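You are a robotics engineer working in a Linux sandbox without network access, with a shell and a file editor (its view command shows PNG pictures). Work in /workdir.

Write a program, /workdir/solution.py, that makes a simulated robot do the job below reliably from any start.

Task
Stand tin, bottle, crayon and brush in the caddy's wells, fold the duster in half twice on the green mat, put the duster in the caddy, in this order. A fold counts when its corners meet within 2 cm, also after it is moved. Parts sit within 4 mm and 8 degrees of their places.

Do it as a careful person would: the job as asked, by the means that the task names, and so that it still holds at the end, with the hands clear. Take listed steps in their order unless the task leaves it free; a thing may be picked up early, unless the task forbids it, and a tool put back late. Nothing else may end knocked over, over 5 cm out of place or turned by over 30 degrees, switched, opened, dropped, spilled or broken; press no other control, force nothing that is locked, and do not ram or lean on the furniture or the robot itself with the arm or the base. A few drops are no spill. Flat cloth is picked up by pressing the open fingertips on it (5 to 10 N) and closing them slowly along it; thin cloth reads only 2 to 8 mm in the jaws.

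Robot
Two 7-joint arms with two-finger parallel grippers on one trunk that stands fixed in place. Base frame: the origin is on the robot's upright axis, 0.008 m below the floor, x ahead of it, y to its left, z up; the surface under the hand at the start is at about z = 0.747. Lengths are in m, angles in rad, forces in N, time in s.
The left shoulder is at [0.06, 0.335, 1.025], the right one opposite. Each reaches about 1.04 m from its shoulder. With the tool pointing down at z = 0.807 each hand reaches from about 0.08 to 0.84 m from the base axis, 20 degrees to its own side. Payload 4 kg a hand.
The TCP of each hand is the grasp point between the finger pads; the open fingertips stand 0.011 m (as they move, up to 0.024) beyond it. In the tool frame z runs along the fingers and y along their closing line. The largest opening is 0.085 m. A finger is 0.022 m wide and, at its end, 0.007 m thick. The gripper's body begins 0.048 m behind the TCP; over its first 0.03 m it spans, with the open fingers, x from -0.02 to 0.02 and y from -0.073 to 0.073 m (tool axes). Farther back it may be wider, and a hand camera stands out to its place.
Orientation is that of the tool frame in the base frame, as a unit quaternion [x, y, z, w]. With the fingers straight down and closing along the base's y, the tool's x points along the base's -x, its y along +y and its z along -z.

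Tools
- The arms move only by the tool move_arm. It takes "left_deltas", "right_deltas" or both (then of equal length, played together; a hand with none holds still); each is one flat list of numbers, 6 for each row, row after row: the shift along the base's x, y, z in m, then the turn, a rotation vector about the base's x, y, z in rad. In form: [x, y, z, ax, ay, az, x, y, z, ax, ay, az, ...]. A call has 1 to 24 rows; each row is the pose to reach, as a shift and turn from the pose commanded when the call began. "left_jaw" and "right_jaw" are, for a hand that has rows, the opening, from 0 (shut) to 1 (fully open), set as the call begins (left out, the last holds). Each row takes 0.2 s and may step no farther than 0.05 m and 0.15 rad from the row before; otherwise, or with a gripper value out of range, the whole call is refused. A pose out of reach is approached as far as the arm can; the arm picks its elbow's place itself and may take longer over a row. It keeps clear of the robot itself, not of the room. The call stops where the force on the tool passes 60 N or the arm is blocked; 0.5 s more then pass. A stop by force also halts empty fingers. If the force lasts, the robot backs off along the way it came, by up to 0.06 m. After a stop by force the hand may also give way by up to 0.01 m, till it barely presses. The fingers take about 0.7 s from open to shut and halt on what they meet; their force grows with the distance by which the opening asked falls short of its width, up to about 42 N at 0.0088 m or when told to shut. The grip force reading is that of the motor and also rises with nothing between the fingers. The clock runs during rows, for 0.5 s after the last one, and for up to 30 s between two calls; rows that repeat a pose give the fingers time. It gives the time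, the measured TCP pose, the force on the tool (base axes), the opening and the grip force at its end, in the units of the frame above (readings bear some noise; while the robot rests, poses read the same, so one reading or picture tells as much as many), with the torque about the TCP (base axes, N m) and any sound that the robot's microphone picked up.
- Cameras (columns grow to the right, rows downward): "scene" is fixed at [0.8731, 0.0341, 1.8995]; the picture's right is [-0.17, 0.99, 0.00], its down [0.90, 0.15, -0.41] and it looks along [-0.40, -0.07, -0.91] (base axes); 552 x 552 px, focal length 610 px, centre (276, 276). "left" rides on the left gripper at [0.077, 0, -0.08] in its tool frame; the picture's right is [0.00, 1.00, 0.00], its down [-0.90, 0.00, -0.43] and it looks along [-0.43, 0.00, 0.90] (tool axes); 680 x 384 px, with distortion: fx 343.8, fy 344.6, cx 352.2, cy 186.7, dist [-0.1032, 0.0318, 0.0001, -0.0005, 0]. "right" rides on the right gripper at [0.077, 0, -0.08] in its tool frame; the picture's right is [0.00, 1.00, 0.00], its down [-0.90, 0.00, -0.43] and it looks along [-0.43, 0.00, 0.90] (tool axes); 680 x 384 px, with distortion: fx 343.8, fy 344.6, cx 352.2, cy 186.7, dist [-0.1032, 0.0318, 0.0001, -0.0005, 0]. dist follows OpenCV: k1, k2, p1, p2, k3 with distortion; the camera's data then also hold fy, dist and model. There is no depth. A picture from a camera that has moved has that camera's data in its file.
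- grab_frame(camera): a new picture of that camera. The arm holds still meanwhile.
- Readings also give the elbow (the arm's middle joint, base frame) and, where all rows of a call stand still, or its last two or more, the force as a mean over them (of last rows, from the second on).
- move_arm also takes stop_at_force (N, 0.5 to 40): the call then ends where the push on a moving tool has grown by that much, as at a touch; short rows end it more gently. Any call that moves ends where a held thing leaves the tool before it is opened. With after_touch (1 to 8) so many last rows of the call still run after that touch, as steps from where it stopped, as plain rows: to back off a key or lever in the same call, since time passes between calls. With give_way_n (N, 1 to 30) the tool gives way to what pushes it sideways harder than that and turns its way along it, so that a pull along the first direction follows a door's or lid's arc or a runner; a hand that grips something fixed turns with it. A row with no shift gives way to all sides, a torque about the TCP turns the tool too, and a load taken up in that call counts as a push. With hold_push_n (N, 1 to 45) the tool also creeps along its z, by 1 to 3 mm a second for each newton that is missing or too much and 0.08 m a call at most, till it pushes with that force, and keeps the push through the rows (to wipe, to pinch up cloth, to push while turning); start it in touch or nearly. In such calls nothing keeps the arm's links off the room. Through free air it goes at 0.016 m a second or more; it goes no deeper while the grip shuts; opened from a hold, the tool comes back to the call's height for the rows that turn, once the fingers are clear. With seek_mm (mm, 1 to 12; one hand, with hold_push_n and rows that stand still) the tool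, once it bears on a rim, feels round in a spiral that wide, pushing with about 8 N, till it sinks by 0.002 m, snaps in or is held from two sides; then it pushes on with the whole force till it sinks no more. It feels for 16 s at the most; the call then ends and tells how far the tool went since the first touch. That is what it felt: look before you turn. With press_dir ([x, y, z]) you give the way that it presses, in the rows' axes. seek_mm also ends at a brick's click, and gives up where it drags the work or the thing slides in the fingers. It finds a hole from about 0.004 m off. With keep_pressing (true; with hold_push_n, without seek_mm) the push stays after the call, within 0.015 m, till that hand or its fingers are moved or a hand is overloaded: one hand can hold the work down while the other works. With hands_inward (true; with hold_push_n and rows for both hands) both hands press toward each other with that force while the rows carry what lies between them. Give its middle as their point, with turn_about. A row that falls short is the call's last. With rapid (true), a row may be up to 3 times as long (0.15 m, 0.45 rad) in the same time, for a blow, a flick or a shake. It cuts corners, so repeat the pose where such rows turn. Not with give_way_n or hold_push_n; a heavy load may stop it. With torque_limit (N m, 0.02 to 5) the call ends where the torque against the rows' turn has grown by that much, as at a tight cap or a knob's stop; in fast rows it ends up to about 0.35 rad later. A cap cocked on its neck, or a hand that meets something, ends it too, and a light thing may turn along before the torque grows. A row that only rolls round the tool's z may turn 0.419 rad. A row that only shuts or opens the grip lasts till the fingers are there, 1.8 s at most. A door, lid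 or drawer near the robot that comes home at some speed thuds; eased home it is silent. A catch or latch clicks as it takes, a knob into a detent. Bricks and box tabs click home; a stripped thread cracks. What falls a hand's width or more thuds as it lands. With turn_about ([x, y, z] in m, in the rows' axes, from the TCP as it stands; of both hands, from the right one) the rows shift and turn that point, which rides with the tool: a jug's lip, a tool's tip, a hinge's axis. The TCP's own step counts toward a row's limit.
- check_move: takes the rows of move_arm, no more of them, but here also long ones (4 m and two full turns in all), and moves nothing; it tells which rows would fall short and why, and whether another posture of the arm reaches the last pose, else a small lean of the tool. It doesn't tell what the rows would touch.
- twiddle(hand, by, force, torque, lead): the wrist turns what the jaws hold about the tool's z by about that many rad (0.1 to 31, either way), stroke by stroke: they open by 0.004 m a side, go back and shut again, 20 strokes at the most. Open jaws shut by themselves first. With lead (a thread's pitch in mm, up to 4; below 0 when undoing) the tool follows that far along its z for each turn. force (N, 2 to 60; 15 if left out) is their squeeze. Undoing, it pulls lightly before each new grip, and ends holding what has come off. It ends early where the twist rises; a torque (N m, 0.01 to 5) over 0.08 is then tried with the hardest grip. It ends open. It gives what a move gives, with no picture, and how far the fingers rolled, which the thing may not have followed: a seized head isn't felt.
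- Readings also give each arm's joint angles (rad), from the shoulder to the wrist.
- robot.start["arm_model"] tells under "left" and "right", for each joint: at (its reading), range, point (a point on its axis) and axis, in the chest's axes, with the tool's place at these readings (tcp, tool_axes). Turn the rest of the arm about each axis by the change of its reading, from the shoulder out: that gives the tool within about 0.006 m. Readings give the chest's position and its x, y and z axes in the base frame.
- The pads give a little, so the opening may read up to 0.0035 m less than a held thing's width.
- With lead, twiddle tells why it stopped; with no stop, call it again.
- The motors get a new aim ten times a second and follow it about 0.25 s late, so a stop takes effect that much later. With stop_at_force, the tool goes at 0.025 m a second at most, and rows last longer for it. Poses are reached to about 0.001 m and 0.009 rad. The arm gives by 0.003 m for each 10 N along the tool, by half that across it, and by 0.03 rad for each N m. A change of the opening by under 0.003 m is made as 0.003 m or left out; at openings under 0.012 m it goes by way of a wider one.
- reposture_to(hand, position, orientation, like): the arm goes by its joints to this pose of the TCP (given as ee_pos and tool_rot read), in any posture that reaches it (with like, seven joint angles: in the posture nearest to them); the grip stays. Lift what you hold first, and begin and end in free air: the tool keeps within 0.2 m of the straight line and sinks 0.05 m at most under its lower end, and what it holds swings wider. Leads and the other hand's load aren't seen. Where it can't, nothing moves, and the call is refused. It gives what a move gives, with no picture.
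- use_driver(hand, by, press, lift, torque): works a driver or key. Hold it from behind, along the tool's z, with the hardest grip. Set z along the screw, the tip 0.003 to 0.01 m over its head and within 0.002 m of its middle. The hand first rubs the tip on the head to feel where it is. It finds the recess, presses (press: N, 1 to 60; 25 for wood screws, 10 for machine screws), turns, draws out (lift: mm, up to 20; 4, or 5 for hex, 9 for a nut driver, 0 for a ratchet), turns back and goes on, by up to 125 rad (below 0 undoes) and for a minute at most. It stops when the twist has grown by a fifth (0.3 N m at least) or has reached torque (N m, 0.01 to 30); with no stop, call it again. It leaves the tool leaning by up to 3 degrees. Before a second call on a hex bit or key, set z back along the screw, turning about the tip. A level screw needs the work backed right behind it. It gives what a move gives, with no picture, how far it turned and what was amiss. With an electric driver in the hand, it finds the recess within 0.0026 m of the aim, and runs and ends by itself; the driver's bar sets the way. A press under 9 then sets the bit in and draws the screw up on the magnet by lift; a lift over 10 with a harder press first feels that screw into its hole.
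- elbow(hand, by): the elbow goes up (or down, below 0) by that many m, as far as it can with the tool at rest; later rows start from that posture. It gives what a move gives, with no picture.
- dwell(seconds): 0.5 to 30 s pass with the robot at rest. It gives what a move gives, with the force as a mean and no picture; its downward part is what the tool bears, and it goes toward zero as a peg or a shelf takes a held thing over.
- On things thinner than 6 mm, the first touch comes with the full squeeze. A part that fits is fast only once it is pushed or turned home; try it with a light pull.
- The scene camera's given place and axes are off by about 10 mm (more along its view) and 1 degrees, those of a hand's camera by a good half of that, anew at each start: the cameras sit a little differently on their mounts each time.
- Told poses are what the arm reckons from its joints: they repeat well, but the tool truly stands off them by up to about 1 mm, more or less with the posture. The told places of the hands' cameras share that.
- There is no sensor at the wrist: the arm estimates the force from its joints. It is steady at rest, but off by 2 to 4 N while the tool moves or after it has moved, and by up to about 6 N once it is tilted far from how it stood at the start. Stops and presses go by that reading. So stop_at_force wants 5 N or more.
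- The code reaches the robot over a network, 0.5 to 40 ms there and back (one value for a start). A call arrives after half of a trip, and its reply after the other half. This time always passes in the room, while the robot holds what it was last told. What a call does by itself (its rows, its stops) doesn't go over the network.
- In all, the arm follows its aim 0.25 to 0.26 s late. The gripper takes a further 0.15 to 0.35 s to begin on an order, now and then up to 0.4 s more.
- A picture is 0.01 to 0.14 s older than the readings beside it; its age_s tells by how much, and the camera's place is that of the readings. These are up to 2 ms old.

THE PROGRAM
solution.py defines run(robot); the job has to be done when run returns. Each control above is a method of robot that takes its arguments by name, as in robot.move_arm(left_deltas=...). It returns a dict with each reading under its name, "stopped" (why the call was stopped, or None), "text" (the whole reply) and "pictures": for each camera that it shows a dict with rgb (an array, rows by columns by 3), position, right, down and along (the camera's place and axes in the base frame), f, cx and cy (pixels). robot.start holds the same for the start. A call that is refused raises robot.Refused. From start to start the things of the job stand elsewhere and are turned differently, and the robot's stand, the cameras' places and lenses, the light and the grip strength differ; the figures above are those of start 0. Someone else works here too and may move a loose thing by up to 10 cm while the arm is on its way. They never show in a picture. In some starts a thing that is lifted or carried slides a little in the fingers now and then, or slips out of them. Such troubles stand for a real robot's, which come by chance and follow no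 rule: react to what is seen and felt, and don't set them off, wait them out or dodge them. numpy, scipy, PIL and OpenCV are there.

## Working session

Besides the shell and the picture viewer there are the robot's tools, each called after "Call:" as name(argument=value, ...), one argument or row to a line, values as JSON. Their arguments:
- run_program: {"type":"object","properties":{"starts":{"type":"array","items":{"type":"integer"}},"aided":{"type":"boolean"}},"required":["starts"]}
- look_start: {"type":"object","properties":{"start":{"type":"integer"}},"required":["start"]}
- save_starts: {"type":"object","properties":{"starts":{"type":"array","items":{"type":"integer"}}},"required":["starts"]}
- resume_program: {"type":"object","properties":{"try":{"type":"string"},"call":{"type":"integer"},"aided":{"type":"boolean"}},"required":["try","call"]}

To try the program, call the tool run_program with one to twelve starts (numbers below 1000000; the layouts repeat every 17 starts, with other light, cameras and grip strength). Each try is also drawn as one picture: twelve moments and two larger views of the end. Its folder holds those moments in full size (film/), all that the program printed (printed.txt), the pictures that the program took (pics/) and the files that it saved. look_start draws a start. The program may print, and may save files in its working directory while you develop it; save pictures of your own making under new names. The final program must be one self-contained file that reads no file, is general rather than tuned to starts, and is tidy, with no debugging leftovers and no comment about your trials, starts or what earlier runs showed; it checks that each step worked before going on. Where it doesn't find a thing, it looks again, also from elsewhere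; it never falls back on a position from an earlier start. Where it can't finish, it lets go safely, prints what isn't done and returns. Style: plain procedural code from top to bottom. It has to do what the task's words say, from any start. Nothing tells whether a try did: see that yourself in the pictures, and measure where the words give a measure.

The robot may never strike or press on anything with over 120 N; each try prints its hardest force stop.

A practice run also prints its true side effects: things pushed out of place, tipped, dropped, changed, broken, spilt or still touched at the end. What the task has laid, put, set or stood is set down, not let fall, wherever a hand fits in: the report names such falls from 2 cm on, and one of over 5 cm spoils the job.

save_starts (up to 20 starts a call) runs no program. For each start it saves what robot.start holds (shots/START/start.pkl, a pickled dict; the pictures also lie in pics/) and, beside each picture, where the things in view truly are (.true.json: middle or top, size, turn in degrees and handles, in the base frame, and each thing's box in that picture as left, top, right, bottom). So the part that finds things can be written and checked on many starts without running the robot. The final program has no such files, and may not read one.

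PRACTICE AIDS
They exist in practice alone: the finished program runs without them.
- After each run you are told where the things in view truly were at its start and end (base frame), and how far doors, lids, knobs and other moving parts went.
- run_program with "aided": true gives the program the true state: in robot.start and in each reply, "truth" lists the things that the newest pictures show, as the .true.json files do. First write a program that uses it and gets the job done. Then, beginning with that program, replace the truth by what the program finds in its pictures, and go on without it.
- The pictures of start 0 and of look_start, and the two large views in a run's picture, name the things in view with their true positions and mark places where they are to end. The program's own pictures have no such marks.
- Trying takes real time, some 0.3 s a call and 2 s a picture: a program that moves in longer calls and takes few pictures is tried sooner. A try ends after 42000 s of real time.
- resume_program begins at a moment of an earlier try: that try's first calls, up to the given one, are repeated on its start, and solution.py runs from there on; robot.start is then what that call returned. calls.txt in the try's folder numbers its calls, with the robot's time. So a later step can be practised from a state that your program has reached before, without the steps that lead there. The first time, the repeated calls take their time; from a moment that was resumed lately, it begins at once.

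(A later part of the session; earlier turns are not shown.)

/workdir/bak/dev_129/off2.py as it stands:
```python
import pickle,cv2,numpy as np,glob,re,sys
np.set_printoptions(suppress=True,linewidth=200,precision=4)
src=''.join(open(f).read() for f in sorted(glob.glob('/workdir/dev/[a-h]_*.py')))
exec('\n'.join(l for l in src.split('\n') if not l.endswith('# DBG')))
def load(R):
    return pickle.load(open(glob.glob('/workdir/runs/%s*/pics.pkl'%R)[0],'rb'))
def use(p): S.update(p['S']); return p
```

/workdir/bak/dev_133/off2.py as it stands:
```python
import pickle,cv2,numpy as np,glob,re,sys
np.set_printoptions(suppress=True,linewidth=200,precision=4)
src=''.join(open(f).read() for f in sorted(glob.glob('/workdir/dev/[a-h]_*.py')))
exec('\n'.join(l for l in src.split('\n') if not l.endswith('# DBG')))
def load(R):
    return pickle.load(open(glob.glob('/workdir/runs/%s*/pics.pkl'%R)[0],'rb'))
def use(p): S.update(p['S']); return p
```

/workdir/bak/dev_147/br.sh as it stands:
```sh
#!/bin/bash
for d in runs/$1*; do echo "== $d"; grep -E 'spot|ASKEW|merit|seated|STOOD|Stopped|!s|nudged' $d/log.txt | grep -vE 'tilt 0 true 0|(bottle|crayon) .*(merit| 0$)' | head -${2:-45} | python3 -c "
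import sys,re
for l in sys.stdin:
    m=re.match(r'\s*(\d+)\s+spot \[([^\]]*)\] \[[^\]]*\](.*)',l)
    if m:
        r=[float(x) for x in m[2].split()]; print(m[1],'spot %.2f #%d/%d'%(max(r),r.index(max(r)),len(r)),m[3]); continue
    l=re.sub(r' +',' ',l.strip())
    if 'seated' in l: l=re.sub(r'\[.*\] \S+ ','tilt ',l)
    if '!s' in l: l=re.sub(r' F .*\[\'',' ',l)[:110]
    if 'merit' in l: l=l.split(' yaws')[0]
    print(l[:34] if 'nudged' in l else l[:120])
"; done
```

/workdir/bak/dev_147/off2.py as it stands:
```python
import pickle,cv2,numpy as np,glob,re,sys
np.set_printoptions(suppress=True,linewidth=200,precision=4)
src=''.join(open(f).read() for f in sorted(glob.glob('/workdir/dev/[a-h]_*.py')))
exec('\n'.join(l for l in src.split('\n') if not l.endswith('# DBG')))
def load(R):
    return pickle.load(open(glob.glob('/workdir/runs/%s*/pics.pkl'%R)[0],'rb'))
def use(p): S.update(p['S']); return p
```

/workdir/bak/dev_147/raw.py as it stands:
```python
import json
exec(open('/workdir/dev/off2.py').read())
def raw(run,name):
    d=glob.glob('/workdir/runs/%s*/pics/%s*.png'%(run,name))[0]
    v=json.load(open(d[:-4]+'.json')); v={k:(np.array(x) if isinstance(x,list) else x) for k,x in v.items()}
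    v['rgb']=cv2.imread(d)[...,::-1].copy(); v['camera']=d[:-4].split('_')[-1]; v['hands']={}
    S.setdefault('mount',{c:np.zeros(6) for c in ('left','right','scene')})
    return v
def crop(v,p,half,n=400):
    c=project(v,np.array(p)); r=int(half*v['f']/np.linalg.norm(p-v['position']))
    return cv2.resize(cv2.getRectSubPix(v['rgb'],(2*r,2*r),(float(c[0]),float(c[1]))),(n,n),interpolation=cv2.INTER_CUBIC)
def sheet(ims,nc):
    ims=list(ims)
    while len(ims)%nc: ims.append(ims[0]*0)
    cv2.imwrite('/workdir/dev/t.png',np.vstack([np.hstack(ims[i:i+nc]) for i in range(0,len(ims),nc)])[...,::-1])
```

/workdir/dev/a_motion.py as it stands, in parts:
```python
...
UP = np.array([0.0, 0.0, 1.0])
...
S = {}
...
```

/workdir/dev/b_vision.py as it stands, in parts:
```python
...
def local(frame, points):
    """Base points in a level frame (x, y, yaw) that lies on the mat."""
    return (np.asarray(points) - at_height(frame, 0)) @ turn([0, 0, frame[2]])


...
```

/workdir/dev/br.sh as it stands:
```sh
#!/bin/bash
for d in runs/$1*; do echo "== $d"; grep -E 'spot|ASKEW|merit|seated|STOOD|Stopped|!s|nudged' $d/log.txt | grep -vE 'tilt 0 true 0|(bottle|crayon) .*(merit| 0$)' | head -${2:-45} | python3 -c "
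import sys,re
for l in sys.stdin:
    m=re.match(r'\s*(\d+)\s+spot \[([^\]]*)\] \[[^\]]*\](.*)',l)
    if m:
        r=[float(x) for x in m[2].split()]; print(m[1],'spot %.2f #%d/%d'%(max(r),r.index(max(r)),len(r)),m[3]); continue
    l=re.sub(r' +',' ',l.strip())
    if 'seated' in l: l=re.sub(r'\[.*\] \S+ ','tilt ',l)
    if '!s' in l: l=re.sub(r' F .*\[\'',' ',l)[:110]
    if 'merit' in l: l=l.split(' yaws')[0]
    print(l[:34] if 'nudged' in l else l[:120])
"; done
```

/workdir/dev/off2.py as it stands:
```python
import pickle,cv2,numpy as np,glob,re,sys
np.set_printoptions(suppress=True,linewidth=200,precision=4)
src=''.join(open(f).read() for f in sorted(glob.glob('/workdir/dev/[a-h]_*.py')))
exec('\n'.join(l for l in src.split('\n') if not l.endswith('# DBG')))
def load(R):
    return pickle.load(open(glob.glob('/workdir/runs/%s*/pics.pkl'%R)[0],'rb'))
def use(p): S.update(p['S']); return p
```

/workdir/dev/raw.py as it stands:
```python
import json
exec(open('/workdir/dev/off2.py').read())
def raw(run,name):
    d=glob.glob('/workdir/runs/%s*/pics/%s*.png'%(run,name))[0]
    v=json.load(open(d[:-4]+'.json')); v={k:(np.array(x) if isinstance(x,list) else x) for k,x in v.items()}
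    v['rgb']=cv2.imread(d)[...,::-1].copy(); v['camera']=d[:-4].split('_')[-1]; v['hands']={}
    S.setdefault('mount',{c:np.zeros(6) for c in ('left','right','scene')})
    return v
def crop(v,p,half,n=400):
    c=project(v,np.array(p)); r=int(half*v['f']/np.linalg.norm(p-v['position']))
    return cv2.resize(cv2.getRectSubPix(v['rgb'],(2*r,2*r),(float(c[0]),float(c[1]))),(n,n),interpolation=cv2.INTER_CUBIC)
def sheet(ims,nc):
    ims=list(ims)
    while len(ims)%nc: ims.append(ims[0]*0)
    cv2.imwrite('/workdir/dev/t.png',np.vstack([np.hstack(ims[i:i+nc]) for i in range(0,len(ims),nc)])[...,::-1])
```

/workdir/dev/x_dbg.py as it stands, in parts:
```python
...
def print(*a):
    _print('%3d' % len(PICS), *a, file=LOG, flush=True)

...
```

Call:
run_program(
  starts=[300,301,302,303,304,305,306,307,308,309,310,311],
  aided=true,
)

```text
start 300: the program ran to its end; ended at 204 s after 114 calls; force stops 0; side effects: none; picture: runs/151_start300/film.png
truly, at the start (base frame, m): caddy middle [0.739, -0.237, 0.759], turned -71.0 degrees; wax tin middle [0.421, 0.064, 0.76], turned 0.0 degrees; oil bottle middle [0.43, -0.052, 0.785], turned 67.0 degrees; filler crayon middle [0.477, -0.168, 0.779], turned 15.0 degrees; buffing brush middle [0.591, -0.015, 0.762], turned 123.0 degrees; duster middle [0.468, 0.251, 0.765], its own corners [[0.587, 0.304, 0.749], [0.49, 0.256, 0.746], [0.387, 0.123, 0.746], [0.452, 0.325, 0.746]], 28% lying open; green mat top [0.702, 0.046, 0.746], turned 99.0 degrees; caddy top [0.708, -0.247, 0.751], turned 109.0 degrees; drawer pull middle [0.528, -0.534, 0.766], turned -81.0 degrees; short divider middle [0.72, -0.473, 0.761], turned -81.0 degrees; long divider middle [0.606, -0.547, 0.761], turned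 -81.0 degrees; scrap tray middle [0.411, 0.495, 0.757], turned -81.0 degrees; drawer pull middle [0.537, -0.594, 0.766], turned -81.0 degrees; short divider middle [0.727, -0.514, 0.761], turned -81.0 degrees
truly, at the end (base frame, m): caddy middle [0.739, -0.237, 0.759], turned -71.0 degrees; wax tin middle [0.822, -0.125, 0.772], turned -24.0 degrees; oil bottle middle [0.842, -0.183, 0.797], turned 58.0 degrees; filler crayon middle [0.858, -0.233, 0.791], turned 125.0 degrees; buffing brush middle [0.877, -0.286, 0.774], turned -161.0 degrees; duster middle [0.468, 0.251, 0.765], its own corners [[0.587, 0.304, 0.749], [0.49, 0.256, 0.746], [0.387, 0.123, 0.746], [0.452, 0.325, 0.746]], 28% lying open; green mat top [0.702, 0.046, 0.746], turned 99.0 degrees; caddy top [0.708, -0.247, 0.751], turned 109.0 degrees; scrap tray middle [0.411, 0.495, 0.757], turned -81.0 degrees; drawer pull middle [0.528, -0.534, 0.766], turned -81.0 degrees; long divider middle [0.606, -0.547, 0.761], turned -81.0 degrees

start 301: the program ran to its end; ended at 207 s after 118 calls; force stops 0; side effects: none; picture: runs/151_start301/film.png
truly, at the start (base frame, m): caddy middle [0.495, -0.105, 0.749], turned -176.0 degrees; wax tin middle [0.352, 0.119, 0.75], turned 85.0 degrees; oil bottle middle [0.624, 0.196, 0.775], turned 50.0 degrees; filler crayon middle [0.407, 0.155, 0.769], turned 40.0 degrees; buffing brush middle [0.576, 0.114, 0.752], turned -164.0 degrees; duster middle [0.473, 0.398, 0.757], its own corners [[0.573, 0.458, 0.736], [0.492, 0.406, 0.736], [0.38, 0.27, 0.736], [0.473, 0.454, 0.736]], 27% lying open; green mat top [0.607, 0.163, 0.736], turned 98.0 degrees; caddy top [0.493, -0.072, 0.741], turned 4.0 degrees
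truly, at the end (base frame, m): caddy middle [0.495, -0.105, 0.749], turned -176.0 degrees; wax tin middle [0.584, -0.213, 0.762], turned 33.0 degrees; oil bottle middle [0.522, -0.217, 0.787], turned -8.0 degrees; filler crayon middle [0.47, -0.221, 0.781], turned -3.0 degrees; buffing brush middle [0.413, -0.226, 0.764], turned 95.0 degrees; duster middle [0.473, 0.398, 0.757], its own corners [[0.573, 0.458, 0.736], [0.492, 0.406, 0.736], [0.38, 0.27, 0.736], [0.473, 0.454, 0.736]], 27% lying open; green mat top [0.607, 0.163, 0.736], turned 98.0 degrees; caddy top [0.493, -0.072, 0.741], turned 4.0 degrees; scrap tray middle [0.323, 0.616, 0.747], turned -82.0 degrees; drawer pull middle [0.434, -0.475, 0.757], turned -82.0 degrees; cherry insert middle [0.279, 0.754, 0.773], turned -82.0 degrees; cherry insert middle [0.23, 0.746, 0.773], turned -82.0 degrees; cherry insert middle [0.329, 0.761, 0.773], turned -82.0 degrees; drawer end middle [0.444, -0.686, 0.764], turned -82.0 degrees; drawer pull middle [0.425, -0.415, 0.757], turned -82.0 degrees; drawer face middle [0.508, -0.676, 0.761], turned -82.0 degrees

start 302: the program ran to its end; ended at 200 s after 118 calls; force stops 0; side effects: none; picture: runs/151_start302/film.png
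truly, at the start (base frame, m): caddy middle [0.512, -0.404, 0.749], turned 75.0 degrees; wax tin middle [0.469, -0.027, 0.75], turned 107.0 degrees; oil bottle middle [0.656, -0.132, 0.776], turned 0.0 degrees; filler crayon middle [0.644, -0.203, 0.769], turned -68.0 degrees; buffing brush middle [0.393, -0.205, 0.752], turned 74.0 degrees; duster middle [0.546, 0.145, 0.757], its own corners [[0.671, 0.151, 0.739], [0.571, 0.143, 0.737], [0.419, 0.109, 0.737], [0.585, 0.189, 0.742]], 24% lying open; green mat top [0.669, -0.101, 0.736], turned 90.0 degrees; caddy top [0.544, -0.413, 0.741], turned -105.0 degrees; drawer pull middle [0.399, -0.644, 0.757], turned -90.0 degrees; short divider middle [0.6, -0.615, 0.752], turned -90.0 degrees
truly, at the end (base frame, m): caddy middle [0.512, -0.404, 0.749], turned 75.0 degrees; wax tin middle [0.381, -0.451, 0.763], turned 59.0 degrees; oil bottle middle [0.398, -0.391, 0.788], turned 3.0 degrees; filler crayon middle [0.411, -0.341, 0.781], turned -40.0 degrees; buffing brush middle [0.426, -0.288, 0.764], turned 165.0 degrees; duster middle [0.546, 0.145, 0.757], its own corners [[0.671, 0.151, 0.739], [0.571, 0.143, 0.737], [0.419, 0.109, 0.737], [0.585, 0.189, 0.742]], 24% lying open; green mat top [0.669, -0.101, 0.736], turned 90.0 degrees; caddy top [0.544, -0.413, 0.741], turned -105.0 degrees; drawer pull middle [0.399, -0.644, 0.757], turned -90.0 degrees; cherry insert middle [0.487, 0.534, 0.773], turned -90.0 degrees; drawer pull middle [0.399, -0.704, 0.757], turned -90.0 degrees; long divider middle [0.474, -0.669, 0.752], turned -90.0 degrees; cherry insert middle [0.537, 0.533, 0.773], turned -90.0 degrees; scrap tray middle [0.458, 0.391, 0.747], turned -90.0 degrees; short divider middle [0.6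, -0.615, 0.752], turned -90.0 degrees; short divider middle [0.599, -0.657, 0.752], turned -90.0 degrees

start 303: the program ran to its end; ended at 193 s after 114 calls; force stops 0; side effects: none; picture: runs/151_start303/film.png
truly, at the start (base frame, m): caddy middle [0.692, -0.29, 0.752], turned -11.0 degrees; wax tin middle [0.488, -0.149, 0.754], turned -149.0 degrees; oil bottle middle [0.649, -0.07, 0.779], turned -156.0 degrees; filler crayon middle [0.474, 0.109, 0.773], turned 91.0 degrees; buffing brush middle [0.451, 0.057, 0.756], turned -105.0 degrees; duster middle [0.573, 0.192, 0.759], its own corners [[0.699, 0.209, 0.741], [0.6, 0.187, 0.74], [0.451, 0.108, 0.74], [0.581, 0.237, 0.777]], 19% lying open; green mat top [0.655, 0.008, 0.739], turned 87.0 degrees; caddy top [0.686, -0.322, 0.744], turned 169.0 degrees; short divider middle [0.561, -0.503, 0.755], turned -93.0 degrees; short divider middle [0.558, -0.545, 0.755], turned -93.0 degrees; drawer pull middle [0.359, -0.522, 0.76], turned -93.0 degrees
truly, at the end (base frame, m): caddy middle [0.692, -0.29, 0.752], turned -11.0 degrees; wax tin middle [0.636, -0.162, 0.766], turned -158.0 degrees; oil bottle middle [0.697, -0.176, 0.791], turned -165.0 degrees; filler crayon middle [0.748, -0.185, 0.784], turned 34.0 degrees; buffing brush middle [0.803, -0.195, 0.768], turned -101.0 degrees; duster middle [0.573, 0.192, 0.759], its own corners [[0.699, 0.209, 0.741], [0.6, 0.187, 0.74], [0.456, 0.102, 0.74], [0.581, 0.237, 0.777]], 19% lying open; green mat top [0.655, 0.008, 0.739], turned 87.0 degrees; caddy top [0.686, -0.322, 0.744], turned 169.0 degrees; drawer pull middle [0.356, -0.581, 0.76], turned -93.0 degrees; drawer pull middle [0.359, -0.522, 0.76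], turned -93.0 degrees; cherry insert middle [0.403, 0.656, 0.777], turned -93.0 degrees; cherry insert middle [0.453, 0.653, 0.777], turned -93.0 degrees; long divider middle [0.433, -0.551, 0.755], turned -93.0 degrees; cherry insert middle [0.503, 0.65, 0.777], turned -93.0 degrees; scrap tray middle [0.468, 0.509, 0.75], turned -93.0 degrees; drawer end middle [0.323, -0.79, 0.767], turned -93.0 degrees

start 304: the program ran to its end; ended at 249 s after 145 calls; force stops 0; side effects: none; picture: runs/151_start304/film.png
truly, at the start (base frame, m): caddy middle [0.529, -0.422, 0.75], turned -89.0 degrees; wax tin middle [0.427, -0.189, 0.752], turned -100.0 degrees; oil bottle middle [0.419, -0.064, 0.777], turned -96.0 degrees; filler crayon middle [0.716, -0.242, 0.77], turned 93.0 degrees; buffing brush middle [0.612, -0.231, 0.754], turned -18.0 degrees; duster middle [0.596, 0.168, 0.756], its own corners [[0.713, 0.137, 0.738], [0.615, 0.157, 0.738], [0.447, 0.153, 0.738], [0.62, 0.241, 0.738]], 27% lying open; green mat top [0.687, -0.132, 0.737], turned 83.0 degrees; caddy top [0.496, -0.423, 0.742], turned 91.0 degrees; short divider middle [0.557, -0.634, 0.753], turned -97.0 degrees; drawer pull middle [0.355, -0.638, 0.758], turned -97.0 degrees; long divider middle [0.426, -0.673, 0.753], turned -97.0 degrees; short divider middle [0.551, -0.676, 0.753], turned -97.0 degrees; drawer side middle [0.546, -0.719, 0.765], turned -97.0 degrees; drawer pull middle [0.347, -0.698, 0.758], turned -97.0 degrees; drawer side middle [0.54, -0.763, 0.765], turned -97.0 degrees
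truly, at the end (base frame, m): caddy middle [0.529, -0.422, 0.75], turned -89.0 degrees; wax tin middle [0.642, -0.34, 0.764], turned -111.0 degrees; oil bottle middle [0.643, -0.403, 0.789], turned 75.0 degrees; filler crayon middle [0.645, -0.454, 0.782], turned 19.0 degrees; buffing brush middle [0.645, -0.509, 0.766], turned -179.0 degrees; duster middle [0.596, 0.168, 0.756], its own corners [[0.713, 0.137, 0.738], [0.615, 0.157, 0.738], [0.447, 0.153, 0.738], [0.62, 0.241, 0.738]], 27% lying open; green mat top [0.687, -0.132, 0.737], turned 83.0 degrees; caddy top [0.496, -0.423, 0.742], turned 91.0 degrees; drawer pull middle [0.355, -0.638, 0.758], turned -97.0 degrees; drawer pull middle [0.347, -0.698, 0.758], turned -97.0 degrees; long divider middle [0.426, -0.673, 0.753], turned -97.0 degrees; short divider middle [0.557, -0.634, 0.753], turned -97.0 degrees; short divider middle [0.551, -0.676, 0.753], turned -97.0 degrees; drawer side middle [0.546, -0.719, 0.765], turned -97.0 degrees; drawer side middle [0.54, -0.763, 0.765], turned -97.0 degrees; scrap tray middle [0.537, 0.382, 0.748], turned -97.0 degrees

start 305: the program ran to its end; ended at 288 s after 180 calls; force stops 0; side effects: none; picture: runs/151_start305/film.png
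truly, at the start (base frame, m): caddy middle [0.448, -0.195, 0.753], turned -89.0 degrees; wax tin middle [0.307, -0.003, 0.754], turned 177.0 degrees; oil bottle middle [0.591, 0.029, 0.779], turned -64.0 degrees; filler crayon middle [0.288, 0.205, 0.773], turned -57.0 degrees; buffing brush middle [0.352, 0.071, 0.756], turned 112.0 degrees; duster middle [0.457, 0.343, 0.761], its own corners [[0.583, 0.358, 0.744], [0.483, 0.352, 0.74], [0.397, 0.232, 0.74], [0.466, 0.397, 0.767]], 24% lying open; green mat top [0.581, 0.129, 0.74], turned 94.0 degrees; caddy top [0.415, -0.196, 0.745], turned 91.0 degrees; short divider middle [0.549, -0.389, 0.755], turned -86.0 degrees; short divider middle [0.551, -0.431, 0.755], turned -86.0 degrees; drawer side middle [0.554, -0.474, 0.768], turned -86.0 degrees; long divider middle [0.428, -0.452, 0.755], turned -86.0 degrees; drawer pull middle [0.351, -0.432, 0.76], turned -86.0 degrees; drawer side middle [0.557, -0.519, 0.768], turned -86.0 degrees; drawer pull middle [0.355, -0.492, 0.76], turned -86.0 degrees
truly, at the end (base frame, m): caddy middle [0.448, -0.195, 0.753], turned -89.0 degrees; wax tin middle [0.56, -0.112, 0.766], turned 81.0 degrees; oil bottle middle [0.561, -0.175, 0.791], turned -45.0 degrees; filler crayon middle [0.564, -0.226, 0.785], turned -44.0 degrees; buffing brush middle [0.564, -0.283, 0.768], turned -178.0 degrees; duster middle [0.457, 0.343, 0.761], its own corners [[0.583, 0.358, 0.744], [0.483, 0.352, 0.74], [0.397, 0.232, 0.74], [0.466, 0.397, 0.767]], 24% lying open; green mat top [0.581, 0.129, 0.74], turned 94.0 degrees; caddy top [0.415, -0.196, 0.745], turned 91.0 degrees; drawer pull middle [0.355, -0.492, 0.76], turned -86.0 degrees; scrap tray middle [0.335, 0.604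, 0.751], turned -86.0 degrees; drawer end middle [0.347, -0.702, 0.768], turned -86.0 degrees; drawer pull middle [0.351, -0.432, 0.76], turned -86.0 degrees; drawer face middle [0.411, -0.698, 0.765], turned -86.0 degrees; long divider middle [0.428, -0.452, 0.755], turned -86.0 degrees; drawer side middle [0.557, -0.519, 0.768], turned -86.0 degrees; drawer side middle [0.554, -0.474, 0.768], turned -86.0 degrees

start 306: the program ran to its end; ended at 215 s after 127 calls; force stops 0; side effects: none; picture: runs/151_start306/film.png
truly, at the start (base frame, m): caddy middle [0.52, -0.303, 0.757], turned -90.0 degrees; wax tin middle [0.63, -0.096, 0.758], turned 56.0 degrees; oil bottle middle [0.489, 0.094, 0.783], turned 161.0 degrees; filler crayon middle [0.357, -0.073, 0.777], turned -85.0 degrees; buffing brush middle [0.454, -0.053, 0.76], turned -118.0 degrees; duster middle [0.513, 0.213, 0.76], its own corners [[0.633, 0.247, 0.746], [0.535, 0.224, 0.744], [0.391, 0.116, 0.744], [0.512, 0.274, 0.744]], 25% lying open; green mat top [0.649, -0.023, 0.744], turned 89.0 degrees; caddy top [0.487, -0.303, 0.749], turned 90.0 degrees; scrap tray middle [0.447, 0.472, 0.755], turned -91.0 degrees; short divider middle [0.572, -0.536, 0.759], turned -91.0 degrees; drawer pull middle [0.371, -0.562, 0.764], turned -91.0 degrees; short divider middle [0.571, -0.578, 0.759], turned -91.0 degrees; long divider middle [0.445, -0.588, 0.759], turned -91.0 degrees
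truly, at the end (base frame, m): caddy middle [0.52, -0.303, 0.757], turned -90.0 degrees; wax tin middle [0.634, -0.222, 0.77], turned 38.0 degrees; oil bottle middle [0.635, -0.285, 0.795], turned -153.0 degrees; filler crayon middle [0.635, -0.337, 0.789], turned 170.0 degrees; buffing brush middle [0.635, -0.391, 0.772], turned -179.0 degrees; duster middle [0.513, 0.213, 0.76], its own corners [[0.633, 0.247, 0.746], [0.535, 0.224, 0.744], [0.391, 0.116, 0.744], [0.512, 0.274, 0.744]], 25% lying open; green mat top [0.649, -0.023, 0.744], turned 89.0 degrees; caddy top [0.487, -0.303, 0.749], turned 90.0 degrees; drawer pull middle [0.371, -0.562, 0.764], turned -91.0 degrees; drawer pull middle [0.37, -0.622, 0.764], turned -91.0 degrees; long divider middle [0.445, -0.588, 0.759], turned -91.0 degrees; scrap tray middle [0.447, 0.472, 0.755], turned -91.0 degrees; cherry insert middle [0.527, 0.613, 0.781], turned -91.0 degrees; drawer end middle [0.343, -0.831, 0.772], turned -91.0 degrees; drawer side middle [0.57, -0.621, 0.772], turned -91.0 degrees; short divider middle [0.571, -0.578, 0.759], turned -91.0 degrees

start 307: the program ran to its end; ended at 192 s after 116 calls; force stops 0; side effects: none; picture: runs/151_start307/film.png
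truly, at the start (base frame, m): caddy middle [0.531, -0.255, 0.75], turned -82.0 degrees; wax tin middle [0.651, -0.068, 0.752], turned 115.0 degrees; oil bottle middle [0.569, -0.01, 0.777], turned -135.0 degrees; filler crayon middle [0.477, 0.09, 0.77], turned -122.0 degrees; buffing brush middle [0.391, -0.058, 0.754], turned 42.0 degrees; duster middle [0.501, 0.246, 0.757], its own corners [[0.6, 0.312, 0.74], [0.522, 0.251, 0.738], [0.428, 0.105, 0.738], [0.507, 0.301, 0.739]], 25% lying open; green mat top [0.618, 0.039, 0.738], turned 96.0 degrees; caddy top [0.499, -0.259, 0.742], turned 98.0 degrees; short divider middle [0.608, -0.48, 0.753], turned -84.0 degrees; scrap tray middle [0.352, 0.503, 0.748], turned -84.0 degrees; short divider middle [0.612, -0.522, 0.753], turned -84.0 degrees; drawer pull middle [0.412, -0.531, 0.758], turned -84.0 degrees; long divider middle [0.49, -0.548, 0.753], turned -84.0 degrees
truly, at the end (base frame, m): caddy middle [0.531, -0.255, 0.75], turned -82.0 degrees; wax tin middle [0.634, -0.16, 0.764], turned 90.0 degrees; oil bottle middle [0.643, -0.221, 0.789], turned -102.0 degrees; filler crayon middle [0.649, -0.274, 0.782], turned 145.0 degrees; buffing brush middle [0.657, -0.328, 0.766], turned 8.0 degrees; duster middle [0.501, 0.246, 0.757], its own corners [[0.6, 0.312, 0.74], [0.522, 0.251, 0.738], [0.428, 0.105, 0.738], [0.507, 0.301, 0.739]], 25% lying open; green mat top [0.618, 0.039, 0.738], turned 96.0 degrees; caddy top [0.499, -0.259, 0.742], turned 98.0 degrees; cherry insert middle [0.314, 0.643, 0.775], turned -84.0 degrees; cherry insert middle [0.264, 0.638, 0.775], turned -84.0 degrees; cherry insert middle [0.364, 0.648, 0.775], turned -84.0 degrees; cherry insert middle [0.414, 0.654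, 0.775], turned -84.0 degrees; drawer pull middle [0.412, -0.531, 0.758], turned -84.0 degrees; drawer pull middle [0.419, -0.591, 0.758], turned -84.0 degrees; scrap tray middle [0.352, 0.503, 0.748], turned -84.0 degrees; shelf unit middle [0.502, 0.655, 0.785], turned -84.0 degrees

start 308: the program ran to its end; ended at 199 s after 118 calls; force stops 0; side effects: none; picture: runs/151_start308/film.png
truly, at the start (base frame, m): caddy middle [0.625, -0.274, 0.75], turned -80.0 degrees; wax tin middle [0.49, -0.112, 0.751], turned 163.0 degrees; oil bottle middle [0.617, -0.022, 0.777], turned 168.0 degrees; filler crayon middle [0.589, -0.128, 0.77], turned 173.0 degrees; buffing brush middle [0.561, 0.058, 0.753], turned 101.0 degrees; duster middle [0.52, 0.252, 0.756], its own corners [[0.632, 0.278, 0.738], [0.528, 0.262, 0.738], [0.391, 0.161, 0.738], [0.537, 0.309, 0.74]], 26% lying open; green mat top [0.706, 0.01, 0.737], turned 99.0 degrees; caddy top [0.592, -0.279, 0.742], turned 100.0 degrees; scrap tray middle [0.419, 0.462, 0.748], turned -81.0 degrees; drawer pull middle [0.526, -0.569, 0.758], turned -81.0 degrees; short divider middle [0.719, -0.509, 0.753], turned -81.0 degrees
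truly, at the end (base frame, m): caddy middle [0.625, -0.274, 0.75], turned -80.0 degrees; wax tin middle [0.725, -0.178, 0.764], turned 145.0 degrees; oil bottle middle [0.735, -0.237, 0.789], turned -165.0 degrees; filler crayon middle [0.744, -0.29, 0.782], turned 50.0 degrees; buffing brush middle [0.753, -0.343, 0.765], turned 8.0 degrees; duster middle [0.52, 0.252, 0.756], its own corners [[0.632, 0.278, 0.738], [0.528, 0.262, 0.738], [0.391, 0.161, 0.738], [0.537, 0.309, 0.74]], 26% lying open; green mat top [0.706, 0.01, 0.737], turned 99.0 degrees; caddy top [0.592, -0.279, 0.742], turned 100.0 degrees; cherry insert middle [0.326, 0.592, 0.774], turned -81.0 degrees; cherry insert middle [0.375, 0.599, 0.774], turned -81.0 degrees; cherry insert middle [0.425, 0.607, 0.774], turned -81.0 degrees; cherry insert middle [0.474, 0.615, 0.774], turned -81.0 degrees; scrap tray middle [0.419, 0.462, 0.748], turned -81.0 degrees; drawer pull middle [0.526, -0.569, 0.758], turned -81.0 degrees; shelf unit middle [0.562, 0.62, 0.785], turned -81.0 degrees; drawer pull middle [0.535, -0.628, 0.758], turned -81.0 degrees

start 309: the program ran to its end; ended at 226 s after 127 calls; force stops 0; side effects: none; picture: runs/151_start309/film.png
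truly, at the start (base frame, m): caddy middle [0.572, -0.255, 0.757], turned -89.0 degrees; wax tin middle [0.335, -0.208, 0.758], turned 110.0 degrees; oil bottle middle [0.563, -0.01, 0.783], turned 88.0 degrees; filler crayon middle [0.345, -0.102, 0.777], turned 124.0 degrees; buffing brush middle [0.424, 0.009, 0.76], turned 34.0 degrees; duster middle [0.537, 0.18, 0.763], its own corners [[0.644, 0.217, 0.744], [0.554, 0.187, 0.744], [0.489, 0.108, 0.748], [0.551, 0.218, 0.754]], 20% lying open; green mat top [0.622, -0.061, 0.744], turned 88.0 degrees; caddy top [0.539, -0.256, 0.749], turned 91.0 degrees; scrap tray middle [0.422, 0.435, 0.755], turned -92.0 degrees; short divider middle [0.543, -0.573, 0.759], turned -92.0 degrees
truly, at the end (base frame, m): caddy middle [0.572, -0.255, 0.757], turned -89.0 degrees; wax tin middle [0.685, -0.173, 0.77], turned 9.0 degrees; oil bottle middle [0.686, -0.234, 0.795], turned 108.0 degrees; filler crayon middle [0.687, -0.287, 0.789], turned 141.0 degrees; buffing brush middle [0.689, -0.343, 0.772], turned -176.0 degrees; duster middle [0.537, 0.18, 0.763], its own corners [[0.644, 0.217, 0.744], [0.554, 0.187, 0.744], [0.489, 0.108, 0.748], [0.551, 0.218, 0.754]], 20% lying open; green mat top [0.622, -0.061, 0.744], turned 88.0 degrees; caddy top [0.539, -0.256, 0.749], turned 91.0 degrees; cherry insert middle [0.353, 0.58, 0.781], turned -92.0 degrees; cherry insert middle [0.403, 0.579, 0.781], turned -92.0 degrees; drawer pull middle [0.342, -0.598, 0.764], turned -92.0 degrees; drawer pull middle [0.34, -0.658, 0.764], turned -92.0 degrees; cherry insert middle [0.453, 0.578, 0.781], turned -92.0 degrees; long divider middle [0.416, -0.625, 0.759], turned -92.0 degrees; cherry insert middle [0.503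, 0.576, 0.781], turned -92.0 degrees; scrap tray middle [0.422, 0.435, 0.755], turned -92.0 degrees

start 310: the program ran to its end; ended at 333 s after 189 calls; force stops 0; side effects: none; picture: runs/151_start310/film.png
truly, at the start (base frame, m): caddy middle [0.743, -0.21, 0.75], turned 94.0 degrees; wax tin middle [0.628, -0.019, 0.751], turned -160.0 degrees; oil bottle middle [0.593, 0.092, 0.776], turned 9.0 degrees; filler crayon middle [0.527, -0.165, 0.77], turned 31.0 degrees; buffing brush middle [0.426, 0.028, 0.753], turned 114.0 degrees; duster middle [0.47, 0.297, 0.756], its own corners [[0.595, 0.311, 0.74], [0.495, 0.295, 0.737], [0.363, 0.205, 0.737], [0.486, 0.342, 0.737]], 25% lying open; green mat top [0.686, 0.054, 0.737], turned 102.0 degrees; caddy top [0.775, -0.208, 0.742], turned -86.0 degrees
truly, at the end (base frame, m): caddy middle [0.706, -0.3, 0.75], turned 96.0 degrees; wax tin middle [0.601, -0.39, 0.763], turned 167.0 degrees; oil bottle middle [0.596, -0.329, 0.788], turned -88.0 degrees; filler crayon middle [0.59, -0.278, 0.782], turned -81.0 degrees; buffing brush middle [0.584, -0.222, 0.765], turned -174.0 degrees; duster middle [0.47, 0.297, 0.756], its own corners [[0.595, 0.311, 0.74], [0.495, 0.295, 0.737], [0.363, 0.205, 0.737], [0.486, 0.342, 0.737]], 25% lying open; green mat top [0.686, 0.054, 0.737], turned 102.0 degrees; caddy top [0.739, -0.297, 0.742], turned -84.0 degrees; cherry insert middle [0.274, 0.614, 0.774], turned -78.0 degrees; cherry insert middle [0.322, 0.624, 0.774], turned -78.0 degrees; cherry insert middle [0.371, 0.635, 0.774], turned -78.0 degrees; cherry insert middle [0.42, 0.645, 0.774], turned -78.0 degrees; scrap tray middle [0.374, 0.489, 0.748], turned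 -78.0 degrees; shelf unit middle [0.508, 0.655, 0.785], turned -78.0 degrees; drawer pull middle [0.538, -0.534, 0.758], turned -78.0 degrees; wall cabinet carcass middle [0.34, 0.896, 0.843], turned -78.0 degrees

start 311: the program ran to its end; ended at 200 s after 112 calls; force stops 0; side effects: none; picture: runs/151_start311/film.png
truly, at the start (base frame, m): caddy middle [0.691, -0.337, 0.753], turned -108.0 degrees; wax tin middle [0.711, -0.089, 0.755], turned 138.0 degrees; oil bottle middle [0.523, -0.134, 0.78], turned 33.0 degrees; filler crayon middle [0.466, -0.216, 0.773], turned 11.0 degrees; buffing brush middle [0.465, -0.054, 0.757], turned -159.0 degrees; duster middle [0.574, 0.148, 0.758], its own corners [[0.695, 0.167, 0.744], [0.602, 0.155, 0.741], [0.468, 0.046, 0.741], [0.599, 0.199, 0.741]], 25% lying open; green mat top [0.73, -0.123, 0.74], turned 88.0 degrees; caddy top [0.659, -0.327, 0.745], turned 72.0 degrees; scrap tray middle [0.535, 0.375, 0.751], turned -92.0 degrees; drawer pull middle [0.444, -0.657, 0.761], turned -92.0 degrees; cherry insert middle [0.568, 0.517, 0.778], turned -92.0 degrees; cherry insert middle [0.518, 0.519, 0.778], turned -92.0 degrees; cherry insert middle [0.618, 0.515, 0.778], turned -92.0 degrees
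truly, at the end (base frame, m): caddy middle [0.691, -0.337, 0.753], turned -108.0 degrees; wax tin middle [0.824, -0.296, 0.767], turned 125.0 degrees; oil bottle middle [0.804, -0.356, 0.792], turned 18.0 degrees; filler crayon middle [0.789, -0.405, 0.785], turned -7.0 degrees; buffing brush middle [0.771, -0.458, 0.769], turned 163.0 degrees; duster middle [0.574, 0.148, 0.758], its own corners [[0.695, 0.167, 0.744], [0.602, 0.155, 0.741], [0.468, 0.046, 0.741], [0.599, 0.199, 0.741]], 25% lying open; green mat top [0.73, -0.123, 0.74], turned 88.0 degrees; caddy top [0.659, -0.327, 0.745], turned 72.0 degrees; drawer pull middle [0.444, -0.657, 0.761], turned -92.0 degrees; drawer pull middle [0.442, -0.717, 0.761], turned -92.0 degrees; long divider middle [0.518, -0.685, 0.756], turned -92.0 degrees; scrap tray middle [0.535, 0.375, 0.751], turned -92.0 degrees
```

```bash
cd /workdir; grep -c STOOD runs/151_*/log.txt | tr '\n' ' '; for s in 304 305 310; do dev/br.sh 151_start$s 40 | grep -v "seated?"; done; cat dev/z_run.py; sed -n 1,24p dev/a_motion.py
```

```text
runs/151_start300/log.txt:1 runs/151_start301/log.txt:1 runs/151_start302/log.txt:1 runs/151_start303/log.txt:1 runs/151_start304/log.txt:1 runs/151_start305/log.txt:1 runs/151_start306/log.txt:1 runs/151_start307/log.txt:1 runs/151_start308/log.txt:1 runs/151_start309/log.txt:1 runs/151_start310/log.txt:1 runs/151_start311/log.txt:1 == runs/151_start304
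14 tin 81.3 right True merit 8.0 lean 0.0
23 !stop 120.6 right [0.5565, -0.2717, 0.8317] stopped in row 18 (right hand): the held thing left the tool; t
29 !stop 142.9 right [0.5339, -0.3199, 0.8357] stopped in row 7 (right hand): the held thing left the tool; th
32 spot 0.56 #17/20  err [ 0  1 -1] tilt 30 true 29
33 spot 0.59 #18/22  err [0 1 0] tilt 29 true 29
45 brush 215.9 right True merit 7.92 lean 0.0
50 STOOD 246.0
== runs/151_start305
14 tin 75.1 right True merit 8.0 lean 0.0
17 !stop 86.5 right [0.4774, -0.0233, 0.808] stopped in row 13 (right hand): the held thing left the tool; the
20 tin 98.2 right True merit 8.0 lean 0.0
23 !stop 108.2 right [0.4913, -0.0522, 0.822] stopped in row 6 (right hand): the held thing left the tool; the
26 spot 0.62 #5/8  err [ 0 -2  7] tilt 35 true 0
27 tin 126.3 right True merit 7.97 lean 0.0
42 !stop 190.2 right [0.3113, 0.0019, 0.8142] stopped in row 13 (right hand): the held thing left the tool; th
48 !stop 212.5 right [0.3174, -0.0596, 0.8324] stopped in row 7 (right hand): the held thing left the tool; th
51 spot 0.01 #0/17  NONE true [0.314, -0.007, 0.773] -58.0 0
60 brush 259.5 right True merit 7.92 lean 0.0
65 STOOD 285.2
== runs/151_start310
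14 tin 82.0 right True merit 8.0 lean 0.0
23 tin 121.2 right True merit 8.0 lean 0.0
38 !stop 194.6 right [0.5891, -0.2773, 0.8561] stopped in row 15 (right hand): the held thing left the tool; t
41 spot 0.77 #1/5  err [1 0 0] tilt 90 true 90
45 spot 0.95 #1/5  err [0 1 0] tilt 90 true 90
55 spot 0.70 #0/4  err [-1  1  0] tilt 5 true 0
55 brush 305.5 right True merit 7.88 lean 0.0
60 STOOD 330.4


# ---------------------------------------------------------------- the job

def give_up():
    """Lower what the hands still hold till it bears, and let go of it."""
    for hand in HANDS:
        if ONE_LAYER < opening(hand) < 0.06:
            shift(hand, min(S["table"] + 0.01 - fingertips(hand)[2], 0) * UP, stop_at_force=6)
            let_go(hand, opening(hand))


def run(robot):
    S.clear()
    S.update(robot=robot, now=robot.start, table=TABLE_GUESS, poses={}, gains={})
    S["mount"] = {camera: np.zeros(6) for camera in HANDS + ("scene",)}
    S.update(limit=2300, redo=2000, n=turn_number())  # DBG
    to_do = [f"stand the {name} in its well" for name in THINGS] + ["fold the duster twice and put it in the caddy"]
    try:
        learn_bench()
        for name in THINGS:
            stand_thing(name)
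            to_do.pop(0)
        put_duster_away()
        to_do.pop(0)
        to_do += [f"stand the {name} in its well" for name in THINGS if not stands_in_well(name)]
    except Exception as trouble:
        import traceback; traceback.print_exc(file=LOG); traceback.print_exc()  # DBG
        print("Stopped:", trouble)
        give_up()
    for hand in HANDS:
        park(hand)
    for step in to_do:
        print("Not done:", step)
    save()  # DBG
"""Stand tin, bottle, crayon and brush in the caddy's wells, fold the duster twice on the mat, and lay it in the caddy.

Lengths are in m, angles in rad; heights count from the mat. A frame is a level (x, y, yaw) on the mat."""
import cv2
import numpy as np
from scipy import ndimage
from scipy.optimize import least_squares
from scipy.spatial.transform import Rotation

# The robot.
HANDS = ("left", "right")
SHOULDER = {"left": np.array([0.06, 0.335, 1.025]), "right": np.array([0.06, -0.335, 1.025])}
SENSE = {"left": -1.0, "right": 1.0}
UP = np.array([0.0, 0.0, 1.0])
JAW = 0.085
UPPER_ARM, FOREARM, WRIST_BACK = 0.4208, 0.3143, 0.3095

# The mat, and the strip of bare bench between it and the bench's near edge.
TABLE_GUESS = 0.745
MAT_HALF, MAT_COLOUR = np.array([0.338, 0.42]), np.array([104, 128, 103])
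BENCH_STRIP = 0.012

# The caddy, in its own frame: a tray for the duster and a row of wells beside it.
CADDY_HALF = np.array([0.114, 0.147])
```

```bash
cd /workdir; awk '$1>=23 && $1<=33' runs/151_start305/log.txt | cut -c1-170; cat > /tmp/a.py <<'E'
exec(open('dev/raw.py').read())
ims=[]; P=load('151_start305')
for k in (25,26):
    p=use(P[k]); c=np.array([t for t in p['truth'] if t['name']=='wax tin'][0]['centre']); print(c-S['table']*UP, local(S['caddy'],c))
    ims.append(crop(p,c,0.07,400))
sheet(ims,2)
E
python3 /tmp/a.py
```

```text
 23    in hand 0.98 1 [-0.6 -0.1  0.4] [-0.1 -0.4 -0. ]
 23   !stop 108.2 right [0.4913, -0.0522, 0.822] F [-0.1, -0.3, 2.9] w 0.0413 gf 0.1 q [0.1, 0.9, -0.7, 1.6, 0.7, 1.0, -0.4] ['stopped in row 6 (right hand): the held thi
 24    seated? tin 0.54 0.15 0.0 [ 1.9 -1.5 -0. ] [0.499, -0.054, 0.754] 151.0 0
 25    seated? tin 1.0 0.28 0.0 [ 0.4  1.5 -3.3] [0.499, -0.054, 0.754] 151.0 0
 26    leaning [0.62 0.31 0.41 0.31 0.33 0.35 0.32 0.3 ]
 26    spot [0.44 0.33 0.03 0.02 0.02 0.62 0.41 0.35] [ 0.491 -0.053  0.749] err [ 0 -2  7] tilt 35 true 0
 27    spot [0.78] [ 0.499 -0.054  0.74 ] err [0 0 0] tilt 0 true 0
 27 tin 126.3 right True merit 7.97 lean 0.0 yaws 1.57 0.32
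 28    take 0.85 [ 0.2 -0.5  0. ] [ 0.2 -0.5 -0.1]
 29    take 0.62 [-0.3  0.2  0. ] [-0.1 -0.3 -0.1]
 30    in hand 1.0 1 [-0.3 -0.2  0.5] [ 0.1 -0.5  0. ]
 31    caddy 0.78 [ 0.5  0.3 -1.1]
 31    in hand 1.0 1 [-0.3 -0.4  0.1] [ 0.2 -0.1 -0. ]
 31    held err [ 0.5 -0.3 -0.9] tilt 0.3 1
 31    lowered 0.0119
 32    seated? tin 0.93 0.79 1.0 [0.3 0.5 0. ] [0.56, -0.112, 0.766] 81.0 0
 33    spot [0.68] [0.591 0.029 0.74 ] err [0 0 0] tilt 0 true 0
 33 bottle 150.2 right True merit 7.99 lean 0.0 yaws 0.52 0.85
[ 0.499  -0.054   0.0143] [-0.1398  0.0551  0.0143]
[ 0.499  -0.054   0.0143] [-0.1398  0.0551  0.0143]
```

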